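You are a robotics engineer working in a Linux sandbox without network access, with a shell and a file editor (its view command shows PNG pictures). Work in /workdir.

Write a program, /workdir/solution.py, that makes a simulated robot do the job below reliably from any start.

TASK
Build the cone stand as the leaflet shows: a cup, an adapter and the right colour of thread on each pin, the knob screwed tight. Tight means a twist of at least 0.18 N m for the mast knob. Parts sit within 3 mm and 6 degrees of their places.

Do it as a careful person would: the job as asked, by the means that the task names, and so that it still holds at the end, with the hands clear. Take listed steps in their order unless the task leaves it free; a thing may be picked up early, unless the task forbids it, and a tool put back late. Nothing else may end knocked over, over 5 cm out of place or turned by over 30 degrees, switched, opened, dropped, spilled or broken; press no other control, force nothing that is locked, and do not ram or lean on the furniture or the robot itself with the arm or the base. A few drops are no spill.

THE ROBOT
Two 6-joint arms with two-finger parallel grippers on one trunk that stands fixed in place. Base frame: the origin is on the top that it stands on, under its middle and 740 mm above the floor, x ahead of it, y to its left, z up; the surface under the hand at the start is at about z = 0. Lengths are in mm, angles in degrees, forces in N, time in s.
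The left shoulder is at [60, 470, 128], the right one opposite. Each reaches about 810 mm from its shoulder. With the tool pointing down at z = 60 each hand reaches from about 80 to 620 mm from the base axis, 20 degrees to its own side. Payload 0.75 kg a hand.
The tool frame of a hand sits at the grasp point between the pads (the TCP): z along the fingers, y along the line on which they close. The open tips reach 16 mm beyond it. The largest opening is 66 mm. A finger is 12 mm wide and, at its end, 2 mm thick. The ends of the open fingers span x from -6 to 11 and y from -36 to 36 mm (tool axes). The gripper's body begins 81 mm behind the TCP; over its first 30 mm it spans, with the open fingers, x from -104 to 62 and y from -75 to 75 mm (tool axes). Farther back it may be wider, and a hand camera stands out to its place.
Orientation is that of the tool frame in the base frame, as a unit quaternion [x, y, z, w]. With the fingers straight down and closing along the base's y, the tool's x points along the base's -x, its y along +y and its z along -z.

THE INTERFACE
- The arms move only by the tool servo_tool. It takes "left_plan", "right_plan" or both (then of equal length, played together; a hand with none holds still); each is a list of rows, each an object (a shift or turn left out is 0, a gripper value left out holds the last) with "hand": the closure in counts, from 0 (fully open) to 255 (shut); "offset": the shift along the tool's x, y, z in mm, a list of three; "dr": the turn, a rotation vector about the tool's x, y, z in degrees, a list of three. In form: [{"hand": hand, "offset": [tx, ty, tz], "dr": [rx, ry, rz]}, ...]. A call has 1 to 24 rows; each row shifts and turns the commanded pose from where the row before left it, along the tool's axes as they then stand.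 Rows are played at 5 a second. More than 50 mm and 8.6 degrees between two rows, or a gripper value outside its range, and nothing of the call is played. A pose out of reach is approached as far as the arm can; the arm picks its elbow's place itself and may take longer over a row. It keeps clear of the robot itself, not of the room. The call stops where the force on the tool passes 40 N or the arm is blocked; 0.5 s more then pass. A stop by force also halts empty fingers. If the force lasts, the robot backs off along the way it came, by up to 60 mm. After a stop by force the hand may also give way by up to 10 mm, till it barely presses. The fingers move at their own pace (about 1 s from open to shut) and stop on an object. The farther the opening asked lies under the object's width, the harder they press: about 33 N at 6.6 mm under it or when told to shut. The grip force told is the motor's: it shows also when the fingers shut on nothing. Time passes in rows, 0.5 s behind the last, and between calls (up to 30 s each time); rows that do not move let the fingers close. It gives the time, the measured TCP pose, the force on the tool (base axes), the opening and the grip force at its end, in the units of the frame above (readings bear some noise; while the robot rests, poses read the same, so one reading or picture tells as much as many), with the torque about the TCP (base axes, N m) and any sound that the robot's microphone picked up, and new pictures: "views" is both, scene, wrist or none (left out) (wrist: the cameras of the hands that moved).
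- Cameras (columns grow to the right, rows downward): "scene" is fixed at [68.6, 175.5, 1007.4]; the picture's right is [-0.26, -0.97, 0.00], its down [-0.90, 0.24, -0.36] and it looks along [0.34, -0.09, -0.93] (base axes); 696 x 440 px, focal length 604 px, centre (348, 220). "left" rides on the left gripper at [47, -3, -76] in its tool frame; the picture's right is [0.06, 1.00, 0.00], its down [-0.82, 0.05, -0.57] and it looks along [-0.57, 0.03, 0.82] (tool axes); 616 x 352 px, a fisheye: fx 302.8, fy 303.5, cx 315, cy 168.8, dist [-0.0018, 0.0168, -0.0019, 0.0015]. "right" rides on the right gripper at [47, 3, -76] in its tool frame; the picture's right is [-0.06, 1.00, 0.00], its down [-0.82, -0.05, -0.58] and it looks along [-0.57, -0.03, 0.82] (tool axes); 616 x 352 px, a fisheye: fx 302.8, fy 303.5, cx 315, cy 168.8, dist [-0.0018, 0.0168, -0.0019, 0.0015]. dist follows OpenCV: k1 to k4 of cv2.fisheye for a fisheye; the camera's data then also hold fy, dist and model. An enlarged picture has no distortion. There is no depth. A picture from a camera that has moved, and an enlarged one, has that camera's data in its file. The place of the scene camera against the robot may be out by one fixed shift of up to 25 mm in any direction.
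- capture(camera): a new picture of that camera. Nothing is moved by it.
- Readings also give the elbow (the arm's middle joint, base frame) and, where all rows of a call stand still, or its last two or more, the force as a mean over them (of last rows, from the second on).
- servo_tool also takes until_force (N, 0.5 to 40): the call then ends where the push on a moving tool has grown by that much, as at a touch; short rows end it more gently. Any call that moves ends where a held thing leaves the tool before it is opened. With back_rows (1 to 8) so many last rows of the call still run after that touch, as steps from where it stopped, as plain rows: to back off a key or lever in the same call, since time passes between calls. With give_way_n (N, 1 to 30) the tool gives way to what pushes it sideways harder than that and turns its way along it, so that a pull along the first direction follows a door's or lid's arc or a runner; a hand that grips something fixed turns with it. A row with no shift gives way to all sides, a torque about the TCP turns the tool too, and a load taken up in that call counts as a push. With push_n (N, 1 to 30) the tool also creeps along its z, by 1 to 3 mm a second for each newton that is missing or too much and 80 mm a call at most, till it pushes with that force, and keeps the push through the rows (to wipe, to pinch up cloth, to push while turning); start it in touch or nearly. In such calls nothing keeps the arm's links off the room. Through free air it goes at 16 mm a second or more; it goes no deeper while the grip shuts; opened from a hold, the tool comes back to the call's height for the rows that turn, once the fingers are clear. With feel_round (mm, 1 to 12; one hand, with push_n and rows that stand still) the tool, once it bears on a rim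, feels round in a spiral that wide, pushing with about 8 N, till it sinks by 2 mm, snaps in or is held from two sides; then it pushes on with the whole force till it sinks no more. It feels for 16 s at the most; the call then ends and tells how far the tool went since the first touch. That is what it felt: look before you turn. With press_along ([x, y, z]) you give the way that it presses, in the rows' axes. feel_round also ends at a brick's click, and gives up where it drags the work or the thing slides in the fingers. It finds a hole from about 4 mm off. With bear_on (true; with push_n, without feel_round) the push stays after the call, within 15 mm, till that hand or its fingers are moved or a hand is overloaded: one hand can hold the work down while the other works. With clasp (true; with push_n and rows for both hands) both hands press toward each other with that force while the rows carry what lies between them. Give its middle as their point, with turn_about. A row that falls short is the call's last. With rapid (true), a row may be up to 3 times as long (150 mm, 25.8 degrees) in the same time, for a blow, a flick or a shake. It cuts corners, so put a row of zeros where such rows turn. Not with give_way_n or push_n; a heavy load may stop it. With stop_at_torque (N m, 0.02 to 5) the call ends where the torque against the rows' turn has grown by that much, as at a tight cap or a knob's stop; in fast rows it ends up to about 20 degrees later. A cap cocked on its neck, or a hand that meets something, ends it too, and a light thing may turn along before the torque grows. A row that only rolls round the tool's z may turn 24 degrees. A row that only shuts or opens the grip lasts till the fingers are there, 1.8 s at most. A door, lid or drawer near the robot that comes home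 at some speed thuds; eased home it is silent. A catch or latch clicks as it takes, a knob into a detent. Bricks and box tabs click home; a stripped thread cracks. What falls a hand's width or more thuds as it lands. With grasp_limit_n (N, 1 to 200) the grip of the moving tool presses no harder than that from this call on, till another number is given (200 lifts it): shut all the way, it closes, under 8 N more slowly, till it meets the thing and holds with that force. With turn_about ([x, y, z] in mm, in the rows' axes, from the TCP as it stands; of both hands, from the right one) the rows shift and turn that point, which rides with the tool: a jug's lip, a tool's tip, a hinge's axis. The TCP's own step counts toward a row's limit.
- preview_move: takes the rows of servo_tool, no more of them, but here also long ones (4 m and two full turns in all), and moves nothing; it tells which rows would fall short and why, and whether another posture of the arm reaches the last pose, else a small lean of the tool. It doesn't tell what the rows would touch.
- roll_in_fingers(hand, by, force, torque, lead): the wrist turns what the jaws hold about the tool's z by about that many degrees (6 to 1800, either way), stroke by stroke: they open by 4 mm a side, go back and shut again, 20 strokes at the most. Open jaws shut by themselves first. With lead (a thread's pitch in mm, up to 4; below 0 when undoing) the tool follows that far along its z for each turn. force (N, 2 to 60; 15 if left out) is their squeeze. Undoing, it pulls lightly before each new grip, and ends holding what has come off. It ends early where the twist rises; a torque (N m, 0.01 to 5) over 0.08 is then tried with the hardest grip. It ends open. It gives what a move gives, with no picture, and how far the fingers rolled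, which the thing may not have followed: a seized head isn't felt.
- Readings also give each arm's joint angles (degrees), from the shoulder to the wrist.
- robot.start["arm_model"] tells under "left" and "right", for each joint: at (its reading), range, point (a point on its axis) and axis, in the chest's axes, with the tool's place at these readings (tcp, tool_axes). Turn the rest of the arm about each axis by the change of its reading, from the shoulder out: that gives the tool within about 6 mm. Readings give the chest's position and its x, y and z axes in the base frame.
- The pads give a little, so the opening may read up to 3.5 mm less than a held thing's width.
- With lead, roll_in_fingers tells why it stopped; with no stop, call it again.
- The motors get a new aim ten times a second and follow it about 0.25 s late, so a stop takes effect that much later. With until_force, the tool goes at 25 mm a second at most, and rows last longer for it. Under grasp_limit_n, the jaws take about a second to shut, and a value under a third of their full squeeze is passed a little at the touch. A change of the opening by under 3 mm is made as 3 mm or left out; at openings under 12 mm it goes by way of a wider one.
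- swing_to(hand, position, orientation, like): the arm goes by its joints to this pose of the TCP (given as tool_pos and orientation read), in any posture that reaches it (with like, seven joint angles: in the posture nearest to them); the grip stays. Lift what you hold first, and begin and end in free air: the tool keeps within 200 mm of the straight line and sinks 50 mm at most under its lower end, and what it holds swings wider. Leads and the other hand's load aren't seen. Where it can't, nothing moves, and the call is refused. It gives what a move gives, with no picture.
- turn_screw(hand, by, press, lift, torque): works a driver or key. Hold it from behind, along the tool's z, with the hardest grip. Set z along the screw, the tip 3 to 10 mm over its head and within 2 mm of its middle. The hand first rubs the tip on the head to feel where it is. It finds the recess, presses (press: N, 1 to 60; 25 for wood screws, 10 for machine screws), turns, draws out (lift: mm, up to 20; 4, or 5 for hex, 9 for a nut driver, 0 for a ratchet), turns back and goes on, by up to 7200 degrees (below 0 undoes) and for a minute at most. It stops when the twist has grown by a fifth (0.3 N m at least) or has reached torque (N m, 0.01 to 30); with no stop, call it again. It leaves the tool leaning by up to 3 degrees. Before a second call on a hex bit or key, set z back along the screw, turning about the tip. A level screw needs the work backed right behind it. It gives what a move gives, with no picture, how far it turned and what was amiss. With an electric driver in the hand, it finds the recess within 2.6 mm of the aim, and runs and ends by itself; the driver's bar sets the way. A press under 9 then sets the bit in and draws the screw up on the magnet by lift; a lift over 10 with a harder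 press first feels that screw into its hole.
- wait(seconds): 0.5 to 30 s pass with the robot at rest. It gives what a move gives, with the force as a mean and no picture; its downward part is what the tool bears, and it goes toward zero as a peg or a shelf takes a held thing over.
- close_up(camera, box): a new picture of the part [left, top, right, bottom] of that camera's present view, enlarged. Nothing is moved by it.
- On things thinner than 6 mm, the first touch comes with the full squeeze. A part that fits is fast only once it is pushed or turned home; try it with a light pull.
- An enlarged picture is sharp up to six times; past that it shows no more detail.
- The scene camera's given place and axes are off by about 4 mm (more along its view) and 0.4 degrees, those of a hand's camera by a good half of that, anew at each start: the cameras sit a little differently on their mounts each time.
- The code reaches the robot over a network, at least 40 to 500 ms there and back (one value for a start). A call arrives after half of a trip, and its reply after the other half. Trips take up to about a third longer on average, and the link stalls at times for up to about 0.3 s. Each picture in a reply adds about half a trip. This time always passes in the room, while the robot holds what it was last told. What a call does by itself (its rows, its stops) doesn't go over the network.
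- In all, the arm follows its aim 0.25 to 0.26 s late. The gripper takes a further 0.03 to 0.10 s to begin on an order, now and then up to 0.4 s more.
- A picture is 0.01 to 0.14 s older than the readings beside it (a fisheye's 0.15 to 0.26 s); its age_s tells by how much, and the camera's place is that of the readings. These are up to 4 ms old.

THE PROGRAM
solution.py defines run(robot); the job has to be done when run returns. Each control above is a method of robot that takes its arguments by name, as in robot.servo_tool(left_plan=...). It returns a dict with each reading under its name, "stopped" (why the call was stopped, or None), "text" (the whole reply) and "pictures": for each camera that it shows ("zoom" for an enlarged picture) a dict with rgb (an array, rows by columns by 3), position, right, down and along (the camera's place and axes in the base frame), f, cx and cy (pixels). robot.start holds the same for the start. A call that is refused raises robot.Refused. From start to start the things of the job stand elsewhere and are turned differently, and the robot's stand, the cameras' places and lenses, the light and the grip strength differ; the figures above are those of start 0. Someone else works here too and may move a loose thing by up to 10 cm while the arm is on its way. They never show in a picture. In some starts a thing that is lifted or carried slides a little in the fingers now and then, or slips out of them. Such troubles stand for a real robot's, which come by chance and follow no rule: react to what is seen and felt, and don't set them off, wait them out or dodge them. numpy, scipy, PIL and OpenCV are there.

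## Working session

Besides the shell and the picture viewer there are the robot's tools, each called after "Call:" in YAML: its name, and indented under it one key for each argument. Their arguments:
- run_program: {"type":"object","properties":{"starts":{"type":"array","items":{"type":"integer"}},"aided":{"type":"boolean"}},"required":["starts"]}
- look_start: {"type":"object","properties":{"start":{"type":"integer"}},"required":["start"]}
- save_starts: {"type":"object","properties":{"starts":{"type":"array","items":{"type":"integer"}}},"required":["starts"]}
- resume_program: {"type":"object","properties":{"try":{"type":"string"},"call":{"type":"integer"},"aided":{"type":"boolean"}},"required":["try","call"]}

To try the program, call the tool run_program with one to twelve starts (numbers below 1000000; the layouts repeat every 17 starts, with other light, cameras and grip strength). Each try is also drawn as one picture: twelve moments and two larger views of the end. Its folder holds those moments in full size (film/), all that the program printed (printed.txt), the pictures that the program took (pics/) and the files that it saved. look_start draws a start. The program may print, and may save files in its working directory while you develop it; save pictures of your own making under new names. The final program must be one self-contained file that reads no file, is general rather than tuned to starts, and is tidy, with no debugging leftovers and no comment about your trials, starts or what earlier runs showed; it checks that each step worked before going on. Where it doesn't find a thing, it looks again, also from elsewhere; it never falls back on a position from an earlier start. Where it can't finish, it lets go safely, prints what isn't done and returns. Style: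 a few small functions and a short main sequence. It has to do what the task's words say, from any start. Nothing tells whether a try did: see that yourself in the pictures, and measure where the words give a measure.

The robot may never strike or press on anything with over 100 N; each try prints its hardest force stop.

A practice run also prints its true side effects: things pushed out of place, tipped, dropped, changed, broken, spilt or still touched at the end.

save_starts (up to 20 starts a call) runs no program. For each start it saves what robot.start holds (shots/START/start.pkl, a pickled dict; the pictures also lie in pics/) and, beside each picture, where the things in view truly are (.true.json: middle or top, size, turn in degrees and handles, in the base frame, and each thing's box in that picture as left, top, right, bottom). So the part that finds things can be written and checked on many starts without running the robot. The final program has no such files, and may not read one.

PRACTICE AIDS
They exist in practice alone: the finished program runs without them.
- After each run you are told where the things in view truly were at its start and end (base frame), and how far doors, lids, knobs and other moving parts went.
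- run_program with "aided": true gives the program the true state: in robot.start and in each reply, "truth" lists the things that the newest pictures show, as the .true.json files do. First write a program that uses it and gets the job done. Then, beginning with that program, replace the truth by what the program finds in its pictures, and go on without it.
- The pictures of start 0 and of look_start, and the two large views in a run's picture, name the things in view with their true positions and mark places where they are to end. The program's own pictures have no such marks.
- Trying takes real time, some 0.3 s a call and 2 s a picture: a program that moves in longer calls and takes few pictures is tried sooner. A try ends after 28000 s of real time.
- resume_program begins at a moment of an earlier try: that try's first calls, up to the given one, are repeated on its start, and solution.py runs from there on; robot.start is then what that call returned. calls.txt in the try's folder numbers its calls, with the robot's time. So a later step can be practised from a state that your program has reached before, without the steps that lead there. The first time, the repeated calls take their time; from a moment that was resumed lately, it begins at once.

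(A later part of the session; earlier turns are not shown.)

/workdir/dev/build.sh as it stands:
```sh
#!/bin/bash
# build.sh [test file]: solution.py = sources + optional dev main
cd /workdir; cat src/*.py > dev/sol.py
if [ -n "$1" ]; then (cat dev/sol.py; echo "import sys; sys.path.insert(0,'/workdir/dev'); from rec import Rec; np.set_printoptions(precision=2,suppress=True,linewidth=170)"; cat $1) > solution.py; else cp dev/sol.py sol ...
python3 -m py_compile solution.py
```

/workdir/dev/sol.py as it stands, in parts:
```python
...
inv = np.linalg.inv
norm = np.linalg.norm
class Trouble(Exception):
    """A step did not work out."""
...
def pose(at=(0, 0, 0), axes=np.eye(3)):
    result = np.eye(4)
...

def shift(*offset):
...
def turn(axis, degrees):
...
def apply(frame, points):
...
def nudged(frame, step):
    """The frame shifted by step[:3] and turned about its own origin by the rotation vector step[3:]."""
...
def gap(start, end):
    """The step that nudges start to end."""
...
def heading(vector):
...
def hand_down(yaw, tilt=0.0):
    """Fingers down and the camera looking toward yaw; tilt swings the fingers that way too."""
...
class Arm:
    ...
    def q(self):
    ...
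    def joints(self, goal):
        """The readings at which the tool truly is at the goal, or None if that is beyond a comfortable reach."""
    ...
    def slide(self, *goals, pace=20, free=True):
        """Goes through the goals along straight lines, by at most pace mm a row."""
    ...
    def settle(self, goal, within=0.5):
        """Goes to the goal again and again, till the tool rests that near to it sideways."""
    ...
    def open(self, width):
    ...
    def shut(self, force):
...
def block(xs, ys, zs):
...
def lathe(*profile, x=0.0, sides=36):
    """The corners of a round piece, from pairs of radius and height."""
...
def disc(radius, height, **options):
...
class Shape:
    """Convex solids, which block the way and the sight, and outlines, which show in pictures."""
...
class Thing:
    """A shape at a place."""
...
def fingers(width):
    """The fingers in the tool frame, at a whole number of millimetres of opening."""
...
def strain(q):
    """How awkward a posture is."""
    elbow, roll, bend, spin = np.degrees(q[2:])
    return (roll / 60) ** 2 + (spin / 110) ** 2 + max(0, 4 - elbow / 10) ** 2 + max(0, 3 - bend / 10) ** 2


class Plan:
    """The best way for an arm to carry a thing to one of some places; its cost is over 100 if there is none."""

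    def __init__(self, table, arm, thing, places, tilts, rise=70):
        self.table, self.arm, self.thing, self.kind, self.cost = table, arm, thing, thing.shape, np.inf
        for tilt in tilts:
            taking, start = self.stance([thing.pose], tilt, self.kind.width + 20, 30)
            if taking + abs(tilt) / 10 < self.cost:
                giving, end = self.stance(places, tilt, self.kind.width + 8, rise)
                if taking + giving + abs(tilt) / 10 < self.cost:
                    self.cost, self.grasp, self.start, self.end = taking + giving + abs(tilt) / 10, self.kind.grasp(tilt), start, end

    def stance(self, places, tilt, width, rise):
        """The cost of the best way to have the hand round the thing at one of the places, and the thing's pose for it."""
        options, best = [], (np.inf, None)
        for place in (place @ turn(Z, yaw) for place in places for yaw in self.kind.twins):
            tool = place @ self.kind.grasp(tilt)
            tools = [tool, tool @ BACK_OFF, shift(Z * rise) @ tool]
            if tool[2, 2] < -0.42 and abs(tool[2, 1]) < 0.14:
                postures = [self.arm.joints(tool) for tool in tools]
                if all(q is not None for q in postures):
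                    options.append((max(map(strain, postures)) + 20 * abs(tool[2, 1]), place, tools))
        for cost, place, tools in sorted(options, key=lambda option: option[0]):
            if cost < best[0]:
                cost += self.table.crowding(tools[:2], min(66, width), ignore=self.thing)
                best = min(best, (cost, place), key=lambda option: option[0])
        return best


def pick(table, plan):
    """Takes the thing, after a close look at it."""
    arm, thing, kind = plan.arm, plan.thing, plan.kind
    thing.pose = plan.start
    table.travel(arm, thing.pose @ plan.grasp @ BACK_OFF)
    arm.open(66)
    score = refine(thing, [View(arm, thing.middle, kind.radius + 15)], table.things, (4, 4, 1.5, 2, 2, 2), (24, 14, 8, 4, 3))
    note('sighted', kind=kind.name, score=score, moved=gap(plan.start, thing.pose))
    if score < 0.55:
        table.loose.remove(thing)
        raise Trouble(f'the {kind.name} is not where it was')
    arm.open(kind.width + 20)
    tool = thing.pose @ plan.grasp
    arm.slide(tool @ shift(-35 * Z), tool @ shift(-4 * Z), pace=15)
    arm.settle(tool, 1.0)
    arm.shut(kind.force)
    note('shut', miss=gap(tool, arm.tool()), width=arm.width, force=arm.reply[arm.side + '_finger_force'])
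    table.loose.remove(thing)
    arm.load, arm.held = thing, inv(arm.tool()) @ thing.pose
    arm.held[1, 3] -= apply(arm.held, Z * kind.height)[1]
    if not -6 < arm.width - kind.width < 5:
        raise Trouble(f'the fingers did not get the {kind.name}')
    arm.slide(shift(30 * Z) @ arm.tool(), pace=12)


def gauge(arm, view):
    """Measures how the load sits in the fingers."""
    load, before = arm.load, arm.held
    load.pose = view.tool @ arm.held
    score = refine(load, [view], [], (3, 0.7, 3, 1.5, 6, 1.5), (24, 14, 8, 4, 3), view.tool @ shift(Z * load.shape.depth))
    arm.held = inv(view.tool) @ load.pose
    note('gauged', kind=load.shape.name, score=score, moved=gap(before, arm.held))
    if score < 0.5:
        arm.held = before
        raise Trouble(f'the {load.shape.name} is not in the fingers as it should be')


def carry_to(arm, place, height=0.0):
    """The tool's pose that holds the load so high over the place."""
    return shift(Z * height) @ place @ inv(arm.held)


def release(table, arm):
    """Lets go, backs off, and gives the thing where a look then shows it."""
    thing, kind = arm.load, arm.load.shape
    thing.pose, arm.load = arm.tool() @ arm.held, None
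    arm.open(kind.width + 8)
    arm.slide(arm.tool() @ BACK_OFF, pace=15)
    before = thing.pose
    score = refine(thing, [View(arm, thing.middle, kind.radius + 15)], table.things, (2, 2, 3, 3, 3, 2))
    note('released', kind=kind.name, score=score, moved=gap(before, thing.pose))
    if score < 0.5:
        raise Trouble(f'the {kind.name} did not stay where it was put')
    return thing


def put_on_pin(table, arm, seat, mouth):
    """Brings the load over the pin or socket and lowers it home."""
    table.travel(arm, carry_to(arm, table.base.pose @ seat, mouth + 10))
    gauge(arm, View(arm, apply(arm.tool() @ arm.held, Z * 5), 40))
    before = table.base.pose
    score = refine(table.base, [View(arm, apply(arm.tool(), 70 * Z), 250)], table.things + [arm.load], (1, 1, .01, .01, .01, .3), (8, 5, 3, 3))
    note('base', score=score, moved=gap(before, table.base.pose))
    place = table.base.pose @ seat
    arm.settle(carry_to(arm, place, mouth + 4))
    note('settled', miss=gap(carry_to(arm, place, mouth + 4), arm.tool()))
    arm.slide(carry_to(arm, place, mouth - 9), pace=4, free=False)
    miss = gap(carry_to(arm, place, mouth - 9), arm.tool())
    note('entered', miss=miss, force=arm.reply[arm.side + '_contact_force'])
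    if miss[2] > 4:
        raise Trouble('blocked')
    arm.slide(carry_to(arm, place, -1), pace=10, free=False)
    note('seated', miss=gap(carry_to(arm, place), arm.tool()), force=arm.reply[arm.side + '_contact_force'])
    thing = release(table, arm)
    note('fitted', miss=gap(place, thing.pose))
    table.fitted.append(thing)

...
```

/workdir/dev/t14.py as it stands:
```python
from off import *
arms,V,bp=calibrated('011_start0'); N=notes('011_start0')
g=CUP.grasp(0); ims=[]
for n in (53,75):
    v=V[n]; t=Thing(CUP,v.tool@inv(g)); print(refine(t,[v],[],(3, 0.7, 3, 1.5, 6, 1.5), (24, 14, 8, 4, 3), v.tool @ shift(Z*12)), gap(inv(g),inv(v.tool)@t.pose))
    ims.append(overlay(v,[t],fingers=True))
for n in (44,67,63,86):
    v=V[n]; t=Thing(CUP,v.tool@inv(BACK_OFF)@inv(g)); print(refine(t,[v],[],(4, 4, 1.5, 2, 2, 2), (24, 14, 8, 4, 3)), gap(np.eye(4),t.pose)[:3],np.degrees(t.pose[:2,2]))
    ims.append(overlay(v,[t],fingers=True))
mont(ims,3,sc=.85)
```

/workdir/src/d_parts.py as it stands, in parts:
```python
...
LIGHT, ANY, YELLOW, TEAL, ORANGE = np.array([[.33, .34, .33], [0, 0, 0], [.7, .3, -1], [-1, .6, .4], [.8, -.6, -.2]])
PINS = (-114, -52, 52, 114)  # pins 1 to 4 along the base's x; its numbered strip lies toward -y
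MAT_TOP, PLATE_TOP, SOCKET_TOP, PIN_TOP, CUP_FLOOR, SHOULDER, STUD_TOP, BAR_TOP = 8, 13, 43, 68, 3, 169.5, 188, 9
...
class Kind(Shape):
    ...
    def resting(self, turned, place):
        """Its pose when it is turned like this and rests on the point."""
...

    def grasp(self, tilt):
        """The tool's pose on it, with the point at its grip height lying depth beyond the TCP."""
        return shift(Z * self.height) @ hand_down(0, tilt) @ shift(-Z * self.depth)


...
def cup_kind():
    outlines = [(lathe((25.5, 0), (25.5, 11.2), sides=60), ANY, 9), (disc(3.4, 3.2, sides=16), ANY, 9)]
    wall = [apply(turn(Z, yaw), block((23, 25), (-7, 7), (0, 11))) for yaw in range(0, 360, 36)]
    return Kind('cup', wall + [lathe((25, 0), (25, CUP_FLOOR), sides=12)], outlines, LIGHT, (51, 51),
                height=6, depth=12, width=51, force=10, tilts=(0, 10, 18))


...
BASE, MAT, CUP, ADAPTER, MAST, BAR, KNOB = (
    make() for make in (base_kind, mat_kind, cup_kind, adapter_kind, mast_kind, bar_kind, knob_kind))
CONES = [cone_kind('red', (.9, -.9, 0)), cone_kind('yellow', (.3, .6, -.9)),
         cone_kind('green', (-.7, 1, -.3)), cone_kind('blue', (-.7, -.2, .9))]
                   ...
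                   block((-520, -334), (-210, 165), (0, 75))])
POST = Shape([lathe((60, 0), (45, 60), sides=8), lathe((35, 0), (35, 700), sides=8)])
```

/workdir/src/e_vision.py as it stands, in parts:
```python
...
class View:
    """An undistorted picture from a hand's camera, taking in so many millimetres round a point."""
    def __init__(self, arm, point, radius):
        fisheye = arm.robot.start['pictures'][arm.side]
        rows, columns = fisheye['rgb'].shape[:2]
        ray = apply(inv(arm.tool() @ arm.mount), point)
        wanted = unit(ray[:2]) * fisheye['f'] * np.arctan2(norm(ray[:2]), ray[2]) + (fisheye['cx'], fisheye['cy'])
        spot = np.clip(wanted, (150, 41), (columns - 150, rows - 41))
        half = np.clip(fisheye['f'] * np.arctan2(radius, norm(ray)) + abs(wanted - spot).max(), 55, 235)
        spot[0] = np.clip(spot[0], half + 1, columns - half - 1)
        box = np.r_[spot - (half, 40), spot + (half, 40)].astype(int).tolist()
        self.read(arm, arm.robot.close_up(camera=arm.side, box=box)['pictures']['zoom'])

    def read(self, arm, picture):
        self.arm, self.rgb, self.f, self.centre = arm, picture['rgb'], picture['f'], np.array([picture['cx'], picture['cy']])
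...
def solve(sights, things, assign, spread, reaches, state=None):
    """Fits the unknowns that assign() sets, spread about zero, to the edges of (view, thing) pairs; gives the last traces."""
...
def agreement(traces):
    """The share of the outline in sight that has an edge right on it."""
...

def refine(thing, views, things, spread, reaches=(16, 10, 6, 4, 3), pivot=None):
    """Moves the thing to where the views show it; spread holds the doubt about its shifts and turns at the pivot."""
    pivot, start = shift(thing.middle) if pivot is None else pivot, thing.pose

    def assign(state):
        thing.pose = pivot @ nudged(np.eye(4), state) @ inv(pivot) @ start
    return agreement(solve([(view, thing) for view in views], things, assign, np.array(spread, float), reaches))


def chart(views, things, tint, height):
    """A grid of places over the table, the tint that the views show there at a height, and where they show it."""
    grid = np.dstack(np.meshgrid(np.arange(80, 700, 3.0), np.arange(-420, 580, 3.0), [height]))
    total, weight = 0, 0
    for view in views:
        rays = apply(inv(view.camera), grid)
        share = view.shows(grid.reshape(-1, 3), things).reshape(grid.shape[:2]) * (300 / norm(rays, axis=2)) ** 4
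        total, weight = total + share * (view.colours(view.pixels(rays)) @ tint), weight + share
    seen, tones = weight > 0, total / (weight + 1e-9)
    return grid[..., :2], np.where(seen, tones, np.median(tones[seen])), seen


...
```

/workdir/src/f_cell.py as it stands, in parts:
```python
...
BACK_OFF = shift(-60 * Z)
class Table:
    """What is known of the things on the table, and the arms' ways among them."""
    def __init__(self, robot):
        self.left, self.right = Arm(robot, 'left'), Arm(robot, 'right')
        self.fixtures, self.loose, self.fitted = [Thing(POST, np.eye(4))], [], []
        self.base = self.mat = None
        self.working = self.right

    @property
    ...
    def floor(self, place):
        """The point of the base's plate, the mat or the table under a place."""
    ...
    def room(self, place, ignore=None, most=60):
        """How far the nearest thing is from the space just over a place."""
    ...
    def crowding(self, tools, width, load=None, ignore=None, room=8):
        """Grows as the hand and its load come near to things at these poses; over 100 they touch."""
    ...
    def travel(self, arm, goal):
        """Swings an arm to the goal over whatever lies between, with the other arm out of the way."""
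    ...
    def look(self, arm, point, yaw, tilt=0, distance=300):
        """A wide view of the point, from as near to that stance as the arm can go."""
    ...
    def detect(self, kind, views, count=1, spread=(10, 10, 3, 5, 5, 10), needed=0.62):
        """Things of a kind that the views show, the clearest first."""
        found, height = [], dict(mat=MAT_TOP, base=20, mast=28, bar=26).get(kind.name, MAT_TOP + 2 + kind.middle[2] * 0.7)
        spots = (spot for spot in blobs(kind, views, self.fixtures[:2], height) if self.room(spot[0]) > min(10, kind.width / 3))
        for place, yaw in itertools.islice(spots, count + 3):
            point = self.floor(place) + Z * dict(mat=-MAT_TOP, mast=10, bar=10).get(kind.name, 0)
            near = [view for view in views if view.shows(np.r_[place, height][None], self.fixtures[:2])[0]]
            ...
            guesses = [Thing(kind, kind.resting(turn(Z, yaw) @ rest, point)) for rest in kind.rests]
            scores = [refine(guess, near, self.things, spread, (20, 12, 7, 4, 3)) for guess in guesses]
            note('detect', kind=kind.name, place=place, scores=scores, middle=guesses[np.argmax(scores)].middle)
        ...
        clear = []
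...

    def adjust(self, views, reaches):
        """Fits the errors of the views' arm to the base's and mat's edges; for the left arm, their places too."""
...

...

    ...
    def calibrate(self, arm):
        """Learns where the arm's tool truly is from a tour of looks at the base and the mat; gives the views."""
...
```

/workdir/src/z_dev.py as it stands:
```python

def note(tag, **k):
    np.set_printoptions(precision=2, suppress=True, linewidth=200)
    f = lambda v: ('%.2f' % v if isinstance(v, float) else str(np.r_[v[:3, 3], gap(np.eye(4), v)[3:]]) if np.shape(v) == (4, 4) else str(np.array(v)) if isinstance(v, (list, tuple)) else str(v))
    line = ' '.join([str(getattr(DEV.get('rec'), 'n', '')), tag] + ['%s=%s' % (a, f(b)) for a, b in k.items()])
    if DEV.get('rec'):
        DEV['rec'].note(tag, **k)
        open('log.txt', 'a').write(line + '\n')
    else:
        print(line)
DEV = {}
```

View /tmp/m.png

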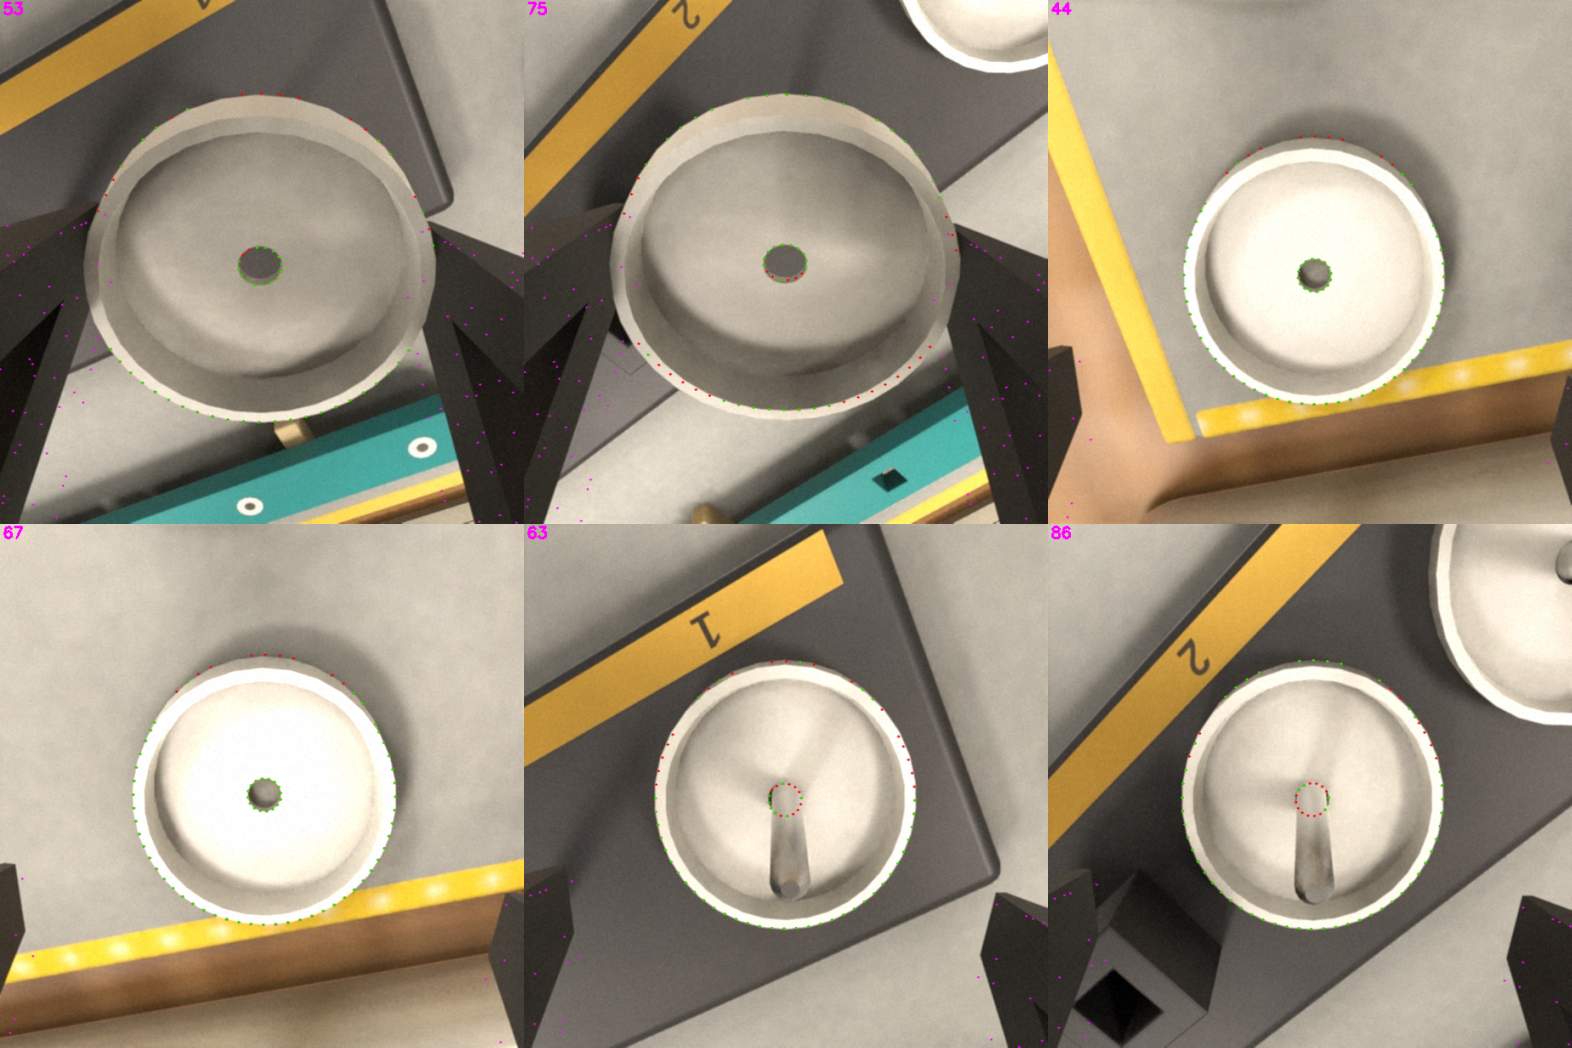

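```bash
cd /workdir; python3 - <<'E'
p='src/d_parts.py'; s=open(p).read()
s=s.replace("outlines = [(lathe((25.5, 0), (25.5, 11.2), sides=60), ANY, 9), (disc(3.4, 3.2, sides=16), ANY, 9)]",
"""outlines = [(disc(25.5, 11.2, sides=48), LIGHT, 9), (disc(23.2, 11.2, sides=24), -LIGHT, 9), (disc(25.4, 0.1, sides=36), ANY, 9),
                (disc(3.4, 3.2, sides=16), -LIGHT, 9)]""")
s=s.replace('''    def grasp(self, tilt):
        """The tool's pose on it, with the point at its grip height lying depth beyond the TCP."""
        return shift(Z * self.height) @ hand_down(0, tilt) @ shift(-Z * self.depth)''','''    def grasp(self, tilt, short=0):
        """The tool's pose on it, with the point at its grip height lying depth beyond the TCP."""
        return shift(Z * self.height) @ hand_down(0, tilt) @ shift(-Z * (self.depth + short))''')
s=s.replace("POST = Shape(","""# The wooden rests under the mast and the bar, in their frames.
RESTS = {MAST: Shape([block((6, 16), (-20, 20), (z - 6, z + 6)) for z in (24, 159)]),
         BAR: Shape([block((x - 6, x + 6), (-20, 20), (-10, 0)) for x in (-72, 72)])}
POST = Shape(""")
open(p,'w').write(s)

p='src/e_vision.py'; s=open(p).read()
a=s.index("def refine("); b=s.index("def chart(")
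s=s[:a]+'''def locate(thing, views, things, spread, pivot=None, tries=10):
    """Moves the thing to where the views show it best; spread holds the doubt about its shifts and turns at the pivot."""
    pivot, start, spread = shift(thing.middle) if pivot is None else pivot, thing.pose, np.array(spread, float)
    offsets, fits = np.random.default_rng(0).normal(size=(tries, 6)) * spread, []

    def assign(state):
        thing.pose = pivot @ nudged(np.eye(4), state) @ inv(pivot) @ start
    for attempt, offset in enumerate(offsets):
        state, reaches = offset * (attempt > 1), (6, 4, 3, 3) if attempt == 1 else (20, 12, 7, 4, 3)
        score = agreement(solve([(view, thing) for view in views], things, assign, spread, reaches, state))
        fits.append((score - 0.01 * norm(state / spread), score, thing.pose))
        if attempt > 0 and max(fit[1] for fit in fits) > 0.8:
            break
    _, score, thing.pose = max(fits, key=lambda fit: fit[0])
    if tries > 1: note_fit(thing, start, views, things, spread, pivot, score, len(fits))
    return score


'''+s[b:]
s=s.replace("""['pictures']['zoom'])
""","""['pictures']['zoom'])
        self.n = getattr(DEV.get('rec'), 'n', 0)
""")
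open(p,'w').write(s)

p='src/f_cell.py'; s=open(p).read()
a=s.index("            scores = [refine("); b=s.index("    def adjust(")
s=s[:a]+'''            scores = [locate(guess, near, self.things, spread, tries=1) for guess in guesses]
            note('detect', kind=kind.name, place=place, scores=scores, middle=guesses[np.argmax(scores)].middle)
            found.append((max(scores), guesses[np.argmax(scores)]))
            clear = []
            for score, thing in sorted(found, key=lambda pair: -pair[0]):
                if score > needed and all(norm(thing.middle - other.middle) > 15 for _, other in clear):
                    clear.append((score, thing))
            found = clear[:count]
            if len(found) == count and found[-1][0] > 0.8:
                break
        return [thing for _, thing in found]

'''+s[b:]
s=s.replace("itertools.islice(spots, count + 3)","itertools.islice(spots, count + 4)")
s=s.replace("        self.working = self.right\n","        self.working, self.last_seen = self.right, None\n")
s+='''
    def survey(self):
        """Calibrates both arms and notes where the parts lie."""
        views = self.calibrate(self.right if self.base else self.left) + self.calibrate(self.right)
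        for kind, count in (BAR, 1), (MAST, 1), (CUP, 4), *((cone, 1) for cone in CONES), (ADAPTER, 4), (KNOB, 1):
            self.loose += self.detect(kind, views, count)
        self.fixtures += [Thing(RESTS[thing.shape], thing.pose) for thing in self.loose if thing.shape in RESTS]
        for th in self.loose: note('found', kind=th.shape.name, middle=th.middle, z=th.pose[:3, 2])

    def nearer_arm(self, point):
        return min(self.left, self.right, key=lambda arm: norm(arm.chain.points[1] - point) - 120 * (arm is self.left))

    def find(self, kind):
        """A loose thing of the kind; if none is known, looks where it was seen last, and then all over the table."""
        middle = self.base.pose[:3, 3]
        looks = [(self.last_seen, yaw) for yaw in (0, -80, 80) if self.last_seen is not None]
        looks += [(middle + (x, y, 0), 0) for y in (0, 180, 360, -180, -360) for x in (-150, 0, 130)]
        for point, yaw in looks:
            if not any(thing.shape is kind for thing in self.loose):
                arm = self.nearer_arm(point)
                view = self.look(arm, self.floor(point), heading(point - arm.chain.points[1]) + yaw)
                self.loose += self.detect(kind, [view])
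        for thing in self.loose:
            if thing.shape is kind:
                return thing
        raise Trouble(f'no {kind.name} is to be seen')

    def lose(self, thing):
        self.last_seen = thing.middle
        self.loose = [other for other in self.loose if other is not thing]

    def free_spots(self, thing, count=3):
        """Flat, free points that both arms reach well."""
        spots = [self.floor(place) for place in itertools.product(range(170, 340, 20), range(-160, 170, 20))]
        ring = lathe((28, 0), sides=8)
        spots = [spot for spot in spots if all(self.floor(spot + step)[2] == spot[2] <= MAT_TOP for step in ring)]
        spots.sort(key=lambda spot: max(norm(arm.chain.points[1] - spot) for arm in (self.left, self.right)) - 5 * self.room(spot, thing))
        chosen = []
        for spot in spots:
            if all(norm(spot - other) > 45 for other in chosen):
                chosen.append(spot)
        return chosen[:count]
'''
s=s.replace("self.calibrate(self.right if self.base else self.left)","self.calibrate(self.left)")
open(p,'w').write(s)
open('src/z_dev.py','a').write('''
def note_fit(thing, start, views, things, spread, pivot, score, tries):
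    if DEV.get('rec'):
        name = lambda t: getattr(t.shape, 'name', None)
        DEV['rec'].note('fit', kind=name(thing), start=start, end=thing.pose, views=[v.n for v in views], spread=spread, pivot=pivot, score=score,
                        things=[(name(t), t.pose) for t in things if name(t) and t is not thing], why=__import__('sys')._getframe(2).f_code.co_name)
        open('log.txt', 'a').write('%d   fit %s %s score=%.2f tries=%d moved=%s\\n' % (DEV['rec'].n, __import__('sys')._getframe(2).f_code.co_name, name(thing), score, tries, gap(inv(pivot) @ start, inv(pivot) @ thing.pose)))
''')
E
cat > src/g_work.py <<'E'

# ---------------------------------------------------------------- handling

HOVER = 15  # how high a load waits over what it is to meet


def strain(q):
    """How awkward a posture is."""
    elbow, roll, bend, spin = np.degrees(q[2:])
    return (roll / 60) ** 2 + (spin / 110) ** 2 + max(0, 4 - elbow / 10) ** 2 + max(0, 3 - bend / 10) ** 2


class Plan:
    """The best way for an arm to carry a thing to one of some places; its cost is over 100 if there is none."""

    def __init__(self, table, arm, thing, places, tilts, rise):
        self.table, self.arm, self.thing, self.kind, self.cost = table, arm, thing, thing.shape, np.inf
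        for short, tilt in itertools.product((0, 4), tilts):
            grasp, cost = self.kind.grasp(tilt, short), 10 * short + abs(tilt) / 10
            if cost < self.cost:
                taking, start = self.stance([thing.pose], grasp, self.kind.width + 20, 30)
                if cost + taking < self.cost:
                    giving, end = self.stance(places, grasp, self.kind.width + 8, rise)
                    if cost + taking + giving < self.cost:
                        self.cost, self.grasp, self.start, self.end = cost + taking + giving, grasp, start, end

    def stance(self, places, grasp, width, rise):
        """The cost of the best way to have the hand round the thing at one of the places, and the thing's pose for it."""
        options, best = [], (np.inf, None)
        for place in (place @ turn(Z, yaw) for place in places for yaw in self.kind.twins):
            tool = place @ grasp
            if tool[2, 2] < -0.42 and abs(tool[2, 1]) < 0.14:
                postures = [self.arm.joints(goal) for goal in (tool, tool @ shift(-25 * Z), shift(rise * Z) @ tool)]
                if all(q is not None for q in postures):
                    options.append((max(map(strain, postures)) + 20 * abs(tool[2, 1]), place, tool))
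        for cost, place, tool in sorted(options, key=lambda option: option[0]):
            if cost < best[0]:
                cost += self.table.crowding([tool, tool @ BACK_OFF], min(66, width), ignore=self.thing)
                best = min(best, (cost, place), key=lambda option: option[0])
        return best


def backed_off(arm, tool):
    """The pose behind this one, as far back as the arm reaches."""
    poses = [tool @ shift(-back * Z) for back in range(60, 0, -5)]
    return next((goal for goal in poses if arm.joints(shift(3 * Z) @ goal) is not None), tool)


def sight(table, arm, thing, spread):
    """Measures a thing in a close picture."""
    return locate(thing, [View(arm, thing.middle, thing.shape.radius + 15)], table.things, spread)


def pick(table, plan):
    """Takes the thing, after a close look at it."""
    arm, thing, kind = plan.arm, plan.thing, plan.kind
    note('plan', kind=kind.name, side=arm.side, cost=plan.cost, grasp=plan.grasp, start=plan.start, end=plan.end)
    thing.pose = plan.start
    table.travel(arm, backed_off(arm, thing.pose @ plan.grasp))
    arm.open(66)
    if sight(table, arm, thing, (4, 4, 1.5, 2, 2, 2)) < 0.55:
        table.lose(thing)
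        raise Trouble(f'the {kind.name} is not where it was')
    arm.open(kind.width + 20)
    tool = thing.pose @ plan.grasp
    arm.slide(tool @ shift(-25 * Z), tool @ shift(-3 * Z), pace=15)
    arm.settle(tool, 1.0)
    arm.shut(kind.force)
    note('shut', miss=gap(tool, arm.tool()), width=arm.width, force=arm.reply[arm.side + '_finger_force'])
    table.lose(thing)
    if not -6 < arm.width - kind.width < 5:
        raise Trouble(f'the fingers did not get the {kind.name}')
    arm.load, arm.held = thing, inv(arm.tool()) @ thing.pose
    arm.held[1, 3] -= apply(arm.held, Z * kind.height)[1]
    arm.slide(shift(30 * Z) @ arm.tool(), pace=12)


def gauge(arm):
    """Measures how the load sits in the fingers."""
    load, kind = arm.load, arm.load.shape
    view = View(arm, apply(arm.tool() @ arm.held, Z * min(kind.middle[2], 20)), min(kind.radius, 50) + 10)
    load.pose = view.tool @ arm.held
    if locate(load, [view], [], (2, 0.7, 2, 1.5, 5, 1.5), view.tool @ shift(Z * kind.depth)) < 0.4:
        raise Trouble(f'the {kind.name} is not in the fingers as it should be')
    arm.held = inv(view.tool) @ load.pose


def holding(arm, place, height=0.0):
    """The tool's pose that holds the load so high over the place."""
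    return place @ shift(Z * height) @ inv(arm.held)


def release(table, arm):
    """Lets go, backs off, and gives the thing where a look then shows it."""
    thing, kind = arm.load, arm.load.shape
    thing.pose, arm.load = arm.tool() @ arm.held, None
    table.lose(thing)
    arm.open(kind.width + 8)
    arm.slide(backed_off(arm, arm.tool()), pace=15)
    arm.open(66)
    if sight(table, arm, thing, (2, 2, 3, 3, 3, 2)) < 0.5:
        raise Trouble(f'the {kind.name} did not stay where it was put')
    return thing


def set_down(table, arm, place):
    table.travel(arm, shift(30 * Z) @ holding(arm, place))
    gauge(arm)
    arm.slide(shift(5 * Z) @ holding(arm, place), pace=12)
    arm.slide(shift(-1 * Z) @ holding(arm, place), pace=3, free=False)
    table.loose.insert(0, release(table, arm))


def restage(table, thing):
    """Stands the thing up where both arms reach it or, failing that, lays it so that it can be stood up."""
    kind, spots = thing.shape, table.free_spots(thing)
    standing, arms = thing.pose[2, 2] > 0.7, (table.left, table.right)
    places = [shift(spot) for spot in spots]
    plans = [Plan(table, arm, thing, places, kind.tilts if standing else (35, 45, 55, -35, -45, -55), 30) for arm in arms]
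    if min(plan.cost for plan in plans) > 100 and not standing:
        for arm in arms:
            yaws = [heading(arm.chain.points[1] - spot) - heading(thing.pose[:, 2]) for spot in spots]
            places = [kind.resting(turn(Z, yaw) @ pose(axes=thing.pose[:3, :3]), spot) for yaw, spot in zip(yaws, spots)]
            plans.append(Plan(table, arm, thing, places, (90, 70, 110, -90, -70, -110), 30))
    plan = min(plans, key=lambda plan: plan.cost)
    if plan.cost > 100:
        raise Trouble(f'the {kind.name} lies where no hand can take it')
    pick(table, plan)
    set_down(table, plan.arm, plan.end)


def aim(table, arm, mate, seat, mouth):
    """Measures the load and its mate, and lines them up; gives the load's place."""
    table.travel(arm, holding(arm, mate.pose @ seat, mouth + HOVER))
    gauge(arm)
    if mate is table.base:
        locate(mate, [View(arm, apply(mate.pose @ seat, Z), 250)], table.things + [arm.load], (1, 1, .01, .01, .01, .3))
    arm.settle(holding(arm, mate.pose @ seat, mouth + 4))
    note('settled', miss=gap(holding(arm, mate.pose @ seat, mouth + 4), arm.tool()))
    return mate.pose @ seat


def lower(arm, place, height, pace):
    """Lowers the load to a height over its place; tells how far it stays short of that."""
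    arm.slide(holding(arm, place, height), pace=pace, free=False)
    note('lowered', height=height, miss=gap(holding(arm, place, height), arm.tool()), force=arm.reply[arm.side + '_contact_force'])
    return gap(holding(arm, place, height), arm.tool())[2]


def insert(table, arm, mate, seat, mouth):
    """Brings the load over its pin, socket or spigot and lowers it home."""
    for attempt in range(3):
        place = aim(table, arm, mate, seat, mouth)
        if lower(arm, place, mouth - 9, 4) < 4 and lower(arm, place, -1, 10) < 4:
            return place
        arm.slide(holding(arm, place, mouth + HOVER), pace=12, free=False)
    raise Trouble(f'the {arm.load.shape.name} does not go home')


def fit(table, kind, mate, seat, mouth):
    """Fetches a part and puts it on its seat."""
    arm = table.left
    for _ in range(4):
        thing = table.find(kind)
        plan = Plan(table, arm, thing, [mate.pose @ seat], kind.tilts, mouth + HOVER)
        if plan.cost < 100:
            break
        restage(table, thing)
    else:
        raise Trouble(f'the {kind.name} cannot be brought within reach')
    pick(table, plan)
    place = insert(table, arm, mate, inv(mate.pose) @ plan.end, mouth)
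    thing = release(table, arm)
    note('fitted', kind=kind.name, miss=gap(place, thing.pose))
    table.fitted.append(thing)
    return thing
E
cat > dev/x4.py <<'E'
def run(robot):
    robot=DEV['rec']=Rec(robot); T=Table(robot)
    T.survey()
    for kinds,z in ([CUP]*4,PLATE_TOP),([ADAPTER]*4,PLATE_TOP+CUP_FLOOR),(CONES,PLATE_TOP+CUP_FLOOR):
        for kind,x in zip(kinds,PINS):
            fit(T,kind,T.base,shift(x,0,z),PIN_TOP-z)
    mast=fit(T,MAST,T.base,shift(0,0,PLATE_TOP),SOCKET_TOP-PLATE_TOP)
E
dev/build.sh dev/x4.py; cd dev; sed -i 's/refine(\(.*\),\((3, 0.7.*1.5)\), (24, 14, 8, 4, 3), /locate(\1,\2, /; s/refine(\(.*\), (24, 14, 8, 4, 3))/locate(\1)/' t14.py; python3 t14.py
```

```text
0.7127659574468085 [-0.45 -0.43 -0.85 -0.03 -1.75 -0.  ]
0.7578947368421053 [-0.14 -0.51 -0.    0.42 -0.87  0.  ]
0.9056603773584906 [488.99 444.06   8.88] [-0.4  -0.45]
0.8785046728971962 [406.64 442.69   8.6 ] [-0.54 -0.78]
0.8653846153846154 [381.6  270.59  21.53] [-0.05 -0.07]
0.8269230769230769 [383.09 208.72  21.42] [-0.21 -0.12]
```

Call:
run_program:
  starts: [0]
  aided: true

```text
start 0: the program ran to its end; ended at 728 s after 384 calls; force stops 0; side effects: none; picture: runs/012_start0/film.png
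truly, at the start (base frame, mm): cone stand base middle [377.0, 150.0, 42.0], turned -90.0 degrees; spool cup middle [487.0, 355.0, 14.0], turned 90.0 degrees; cone adapter middle [322.0, 360.0, 26.0], turned 90.0 degrees; red embroidery cone middle [495.0, -225.0, 17.0], turned 168.0 degrees; spool cup middle [405.0, 355.0, 14.0], turned 90.0 degrees; cone adapter middle [254.0, 360.0, 26.0], turned 90.0 degrees; yellow embroidery cone middle [434.0, -40.0, 41.0], turned -78.0 degrees; spool cup middle [487.0, 435.0, 14.0], turned 90.0 degrees; cone adapter middle [322.0, 430.0, 26.0], turned 90.0 degrees; green embroidery cone middle [369.0, -119.0, 41.0], turned -89.0 degrees; spool cup middle [405.0, 435.0, 14.0], turned 90.0 degrees; cone adapter middle [254.0, 430.0, 26.0], turned 90.0 degrees; blue embroidery cone middle [367.0, -55.0, 41.0], turned 90.0 degrees; square mast middle [267.0, 146.0, 24.0], turned 127.0 degrees; thread guide bar middle [487.0, 150.0, 23.0], turned -90.0 degrees; mast knob middle [297.0, -79.0, 16.0], turned 25.0 degrees
truly, at the end (base frame, mm): cone stand base middle [377.0, 150.0, 42.0], turned -90.0 degrees; spool cup middle [378.0, 202.0, 27.0], turned 1.0 degrees; cone adapter middle [378.0, 202.0, 42.0], turned 91.0 degrees; red embroidery cone middle [378.0, 263.0, 57.0], turned -86.0 degrees; spool cup middle [378.0, 264.0, 27.0], turned 9.0 degrees; cone adapter middle [378.0, 264.0, 42.0], turned 99.0 degrees; yellow embroidery cone middle [379.0, 201.0, 57.0], turned -31.0 degrees; spool cup middle [378.0, 98.0, 27.0], turned -30.0 degrees; cone adapter middle [378.0, 36.0, 42.0], turned 7.0 degrees; green embroidery cone middle [378.0, 97.0, 57.0], turned -61.0 degrees; spool cup middle [377.0, 37.0, 27.0],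 turned -45.0 degrees; cone adapter middle [378.0, 98.0, 42.0], turned 50.0 degrees; blue embroidery cone middle [378.0, 35.0, 57.0], turned 86.0 degrees; square mast middle [377.0, 150.0, 115.0], turned 0.0 degrees; thread guide bar middle [487.0, 150.0, 23.0], turned -90.0 degrees; mast knob middle [297.0, -79.0, 16.0], turned 25.0 degrees
```

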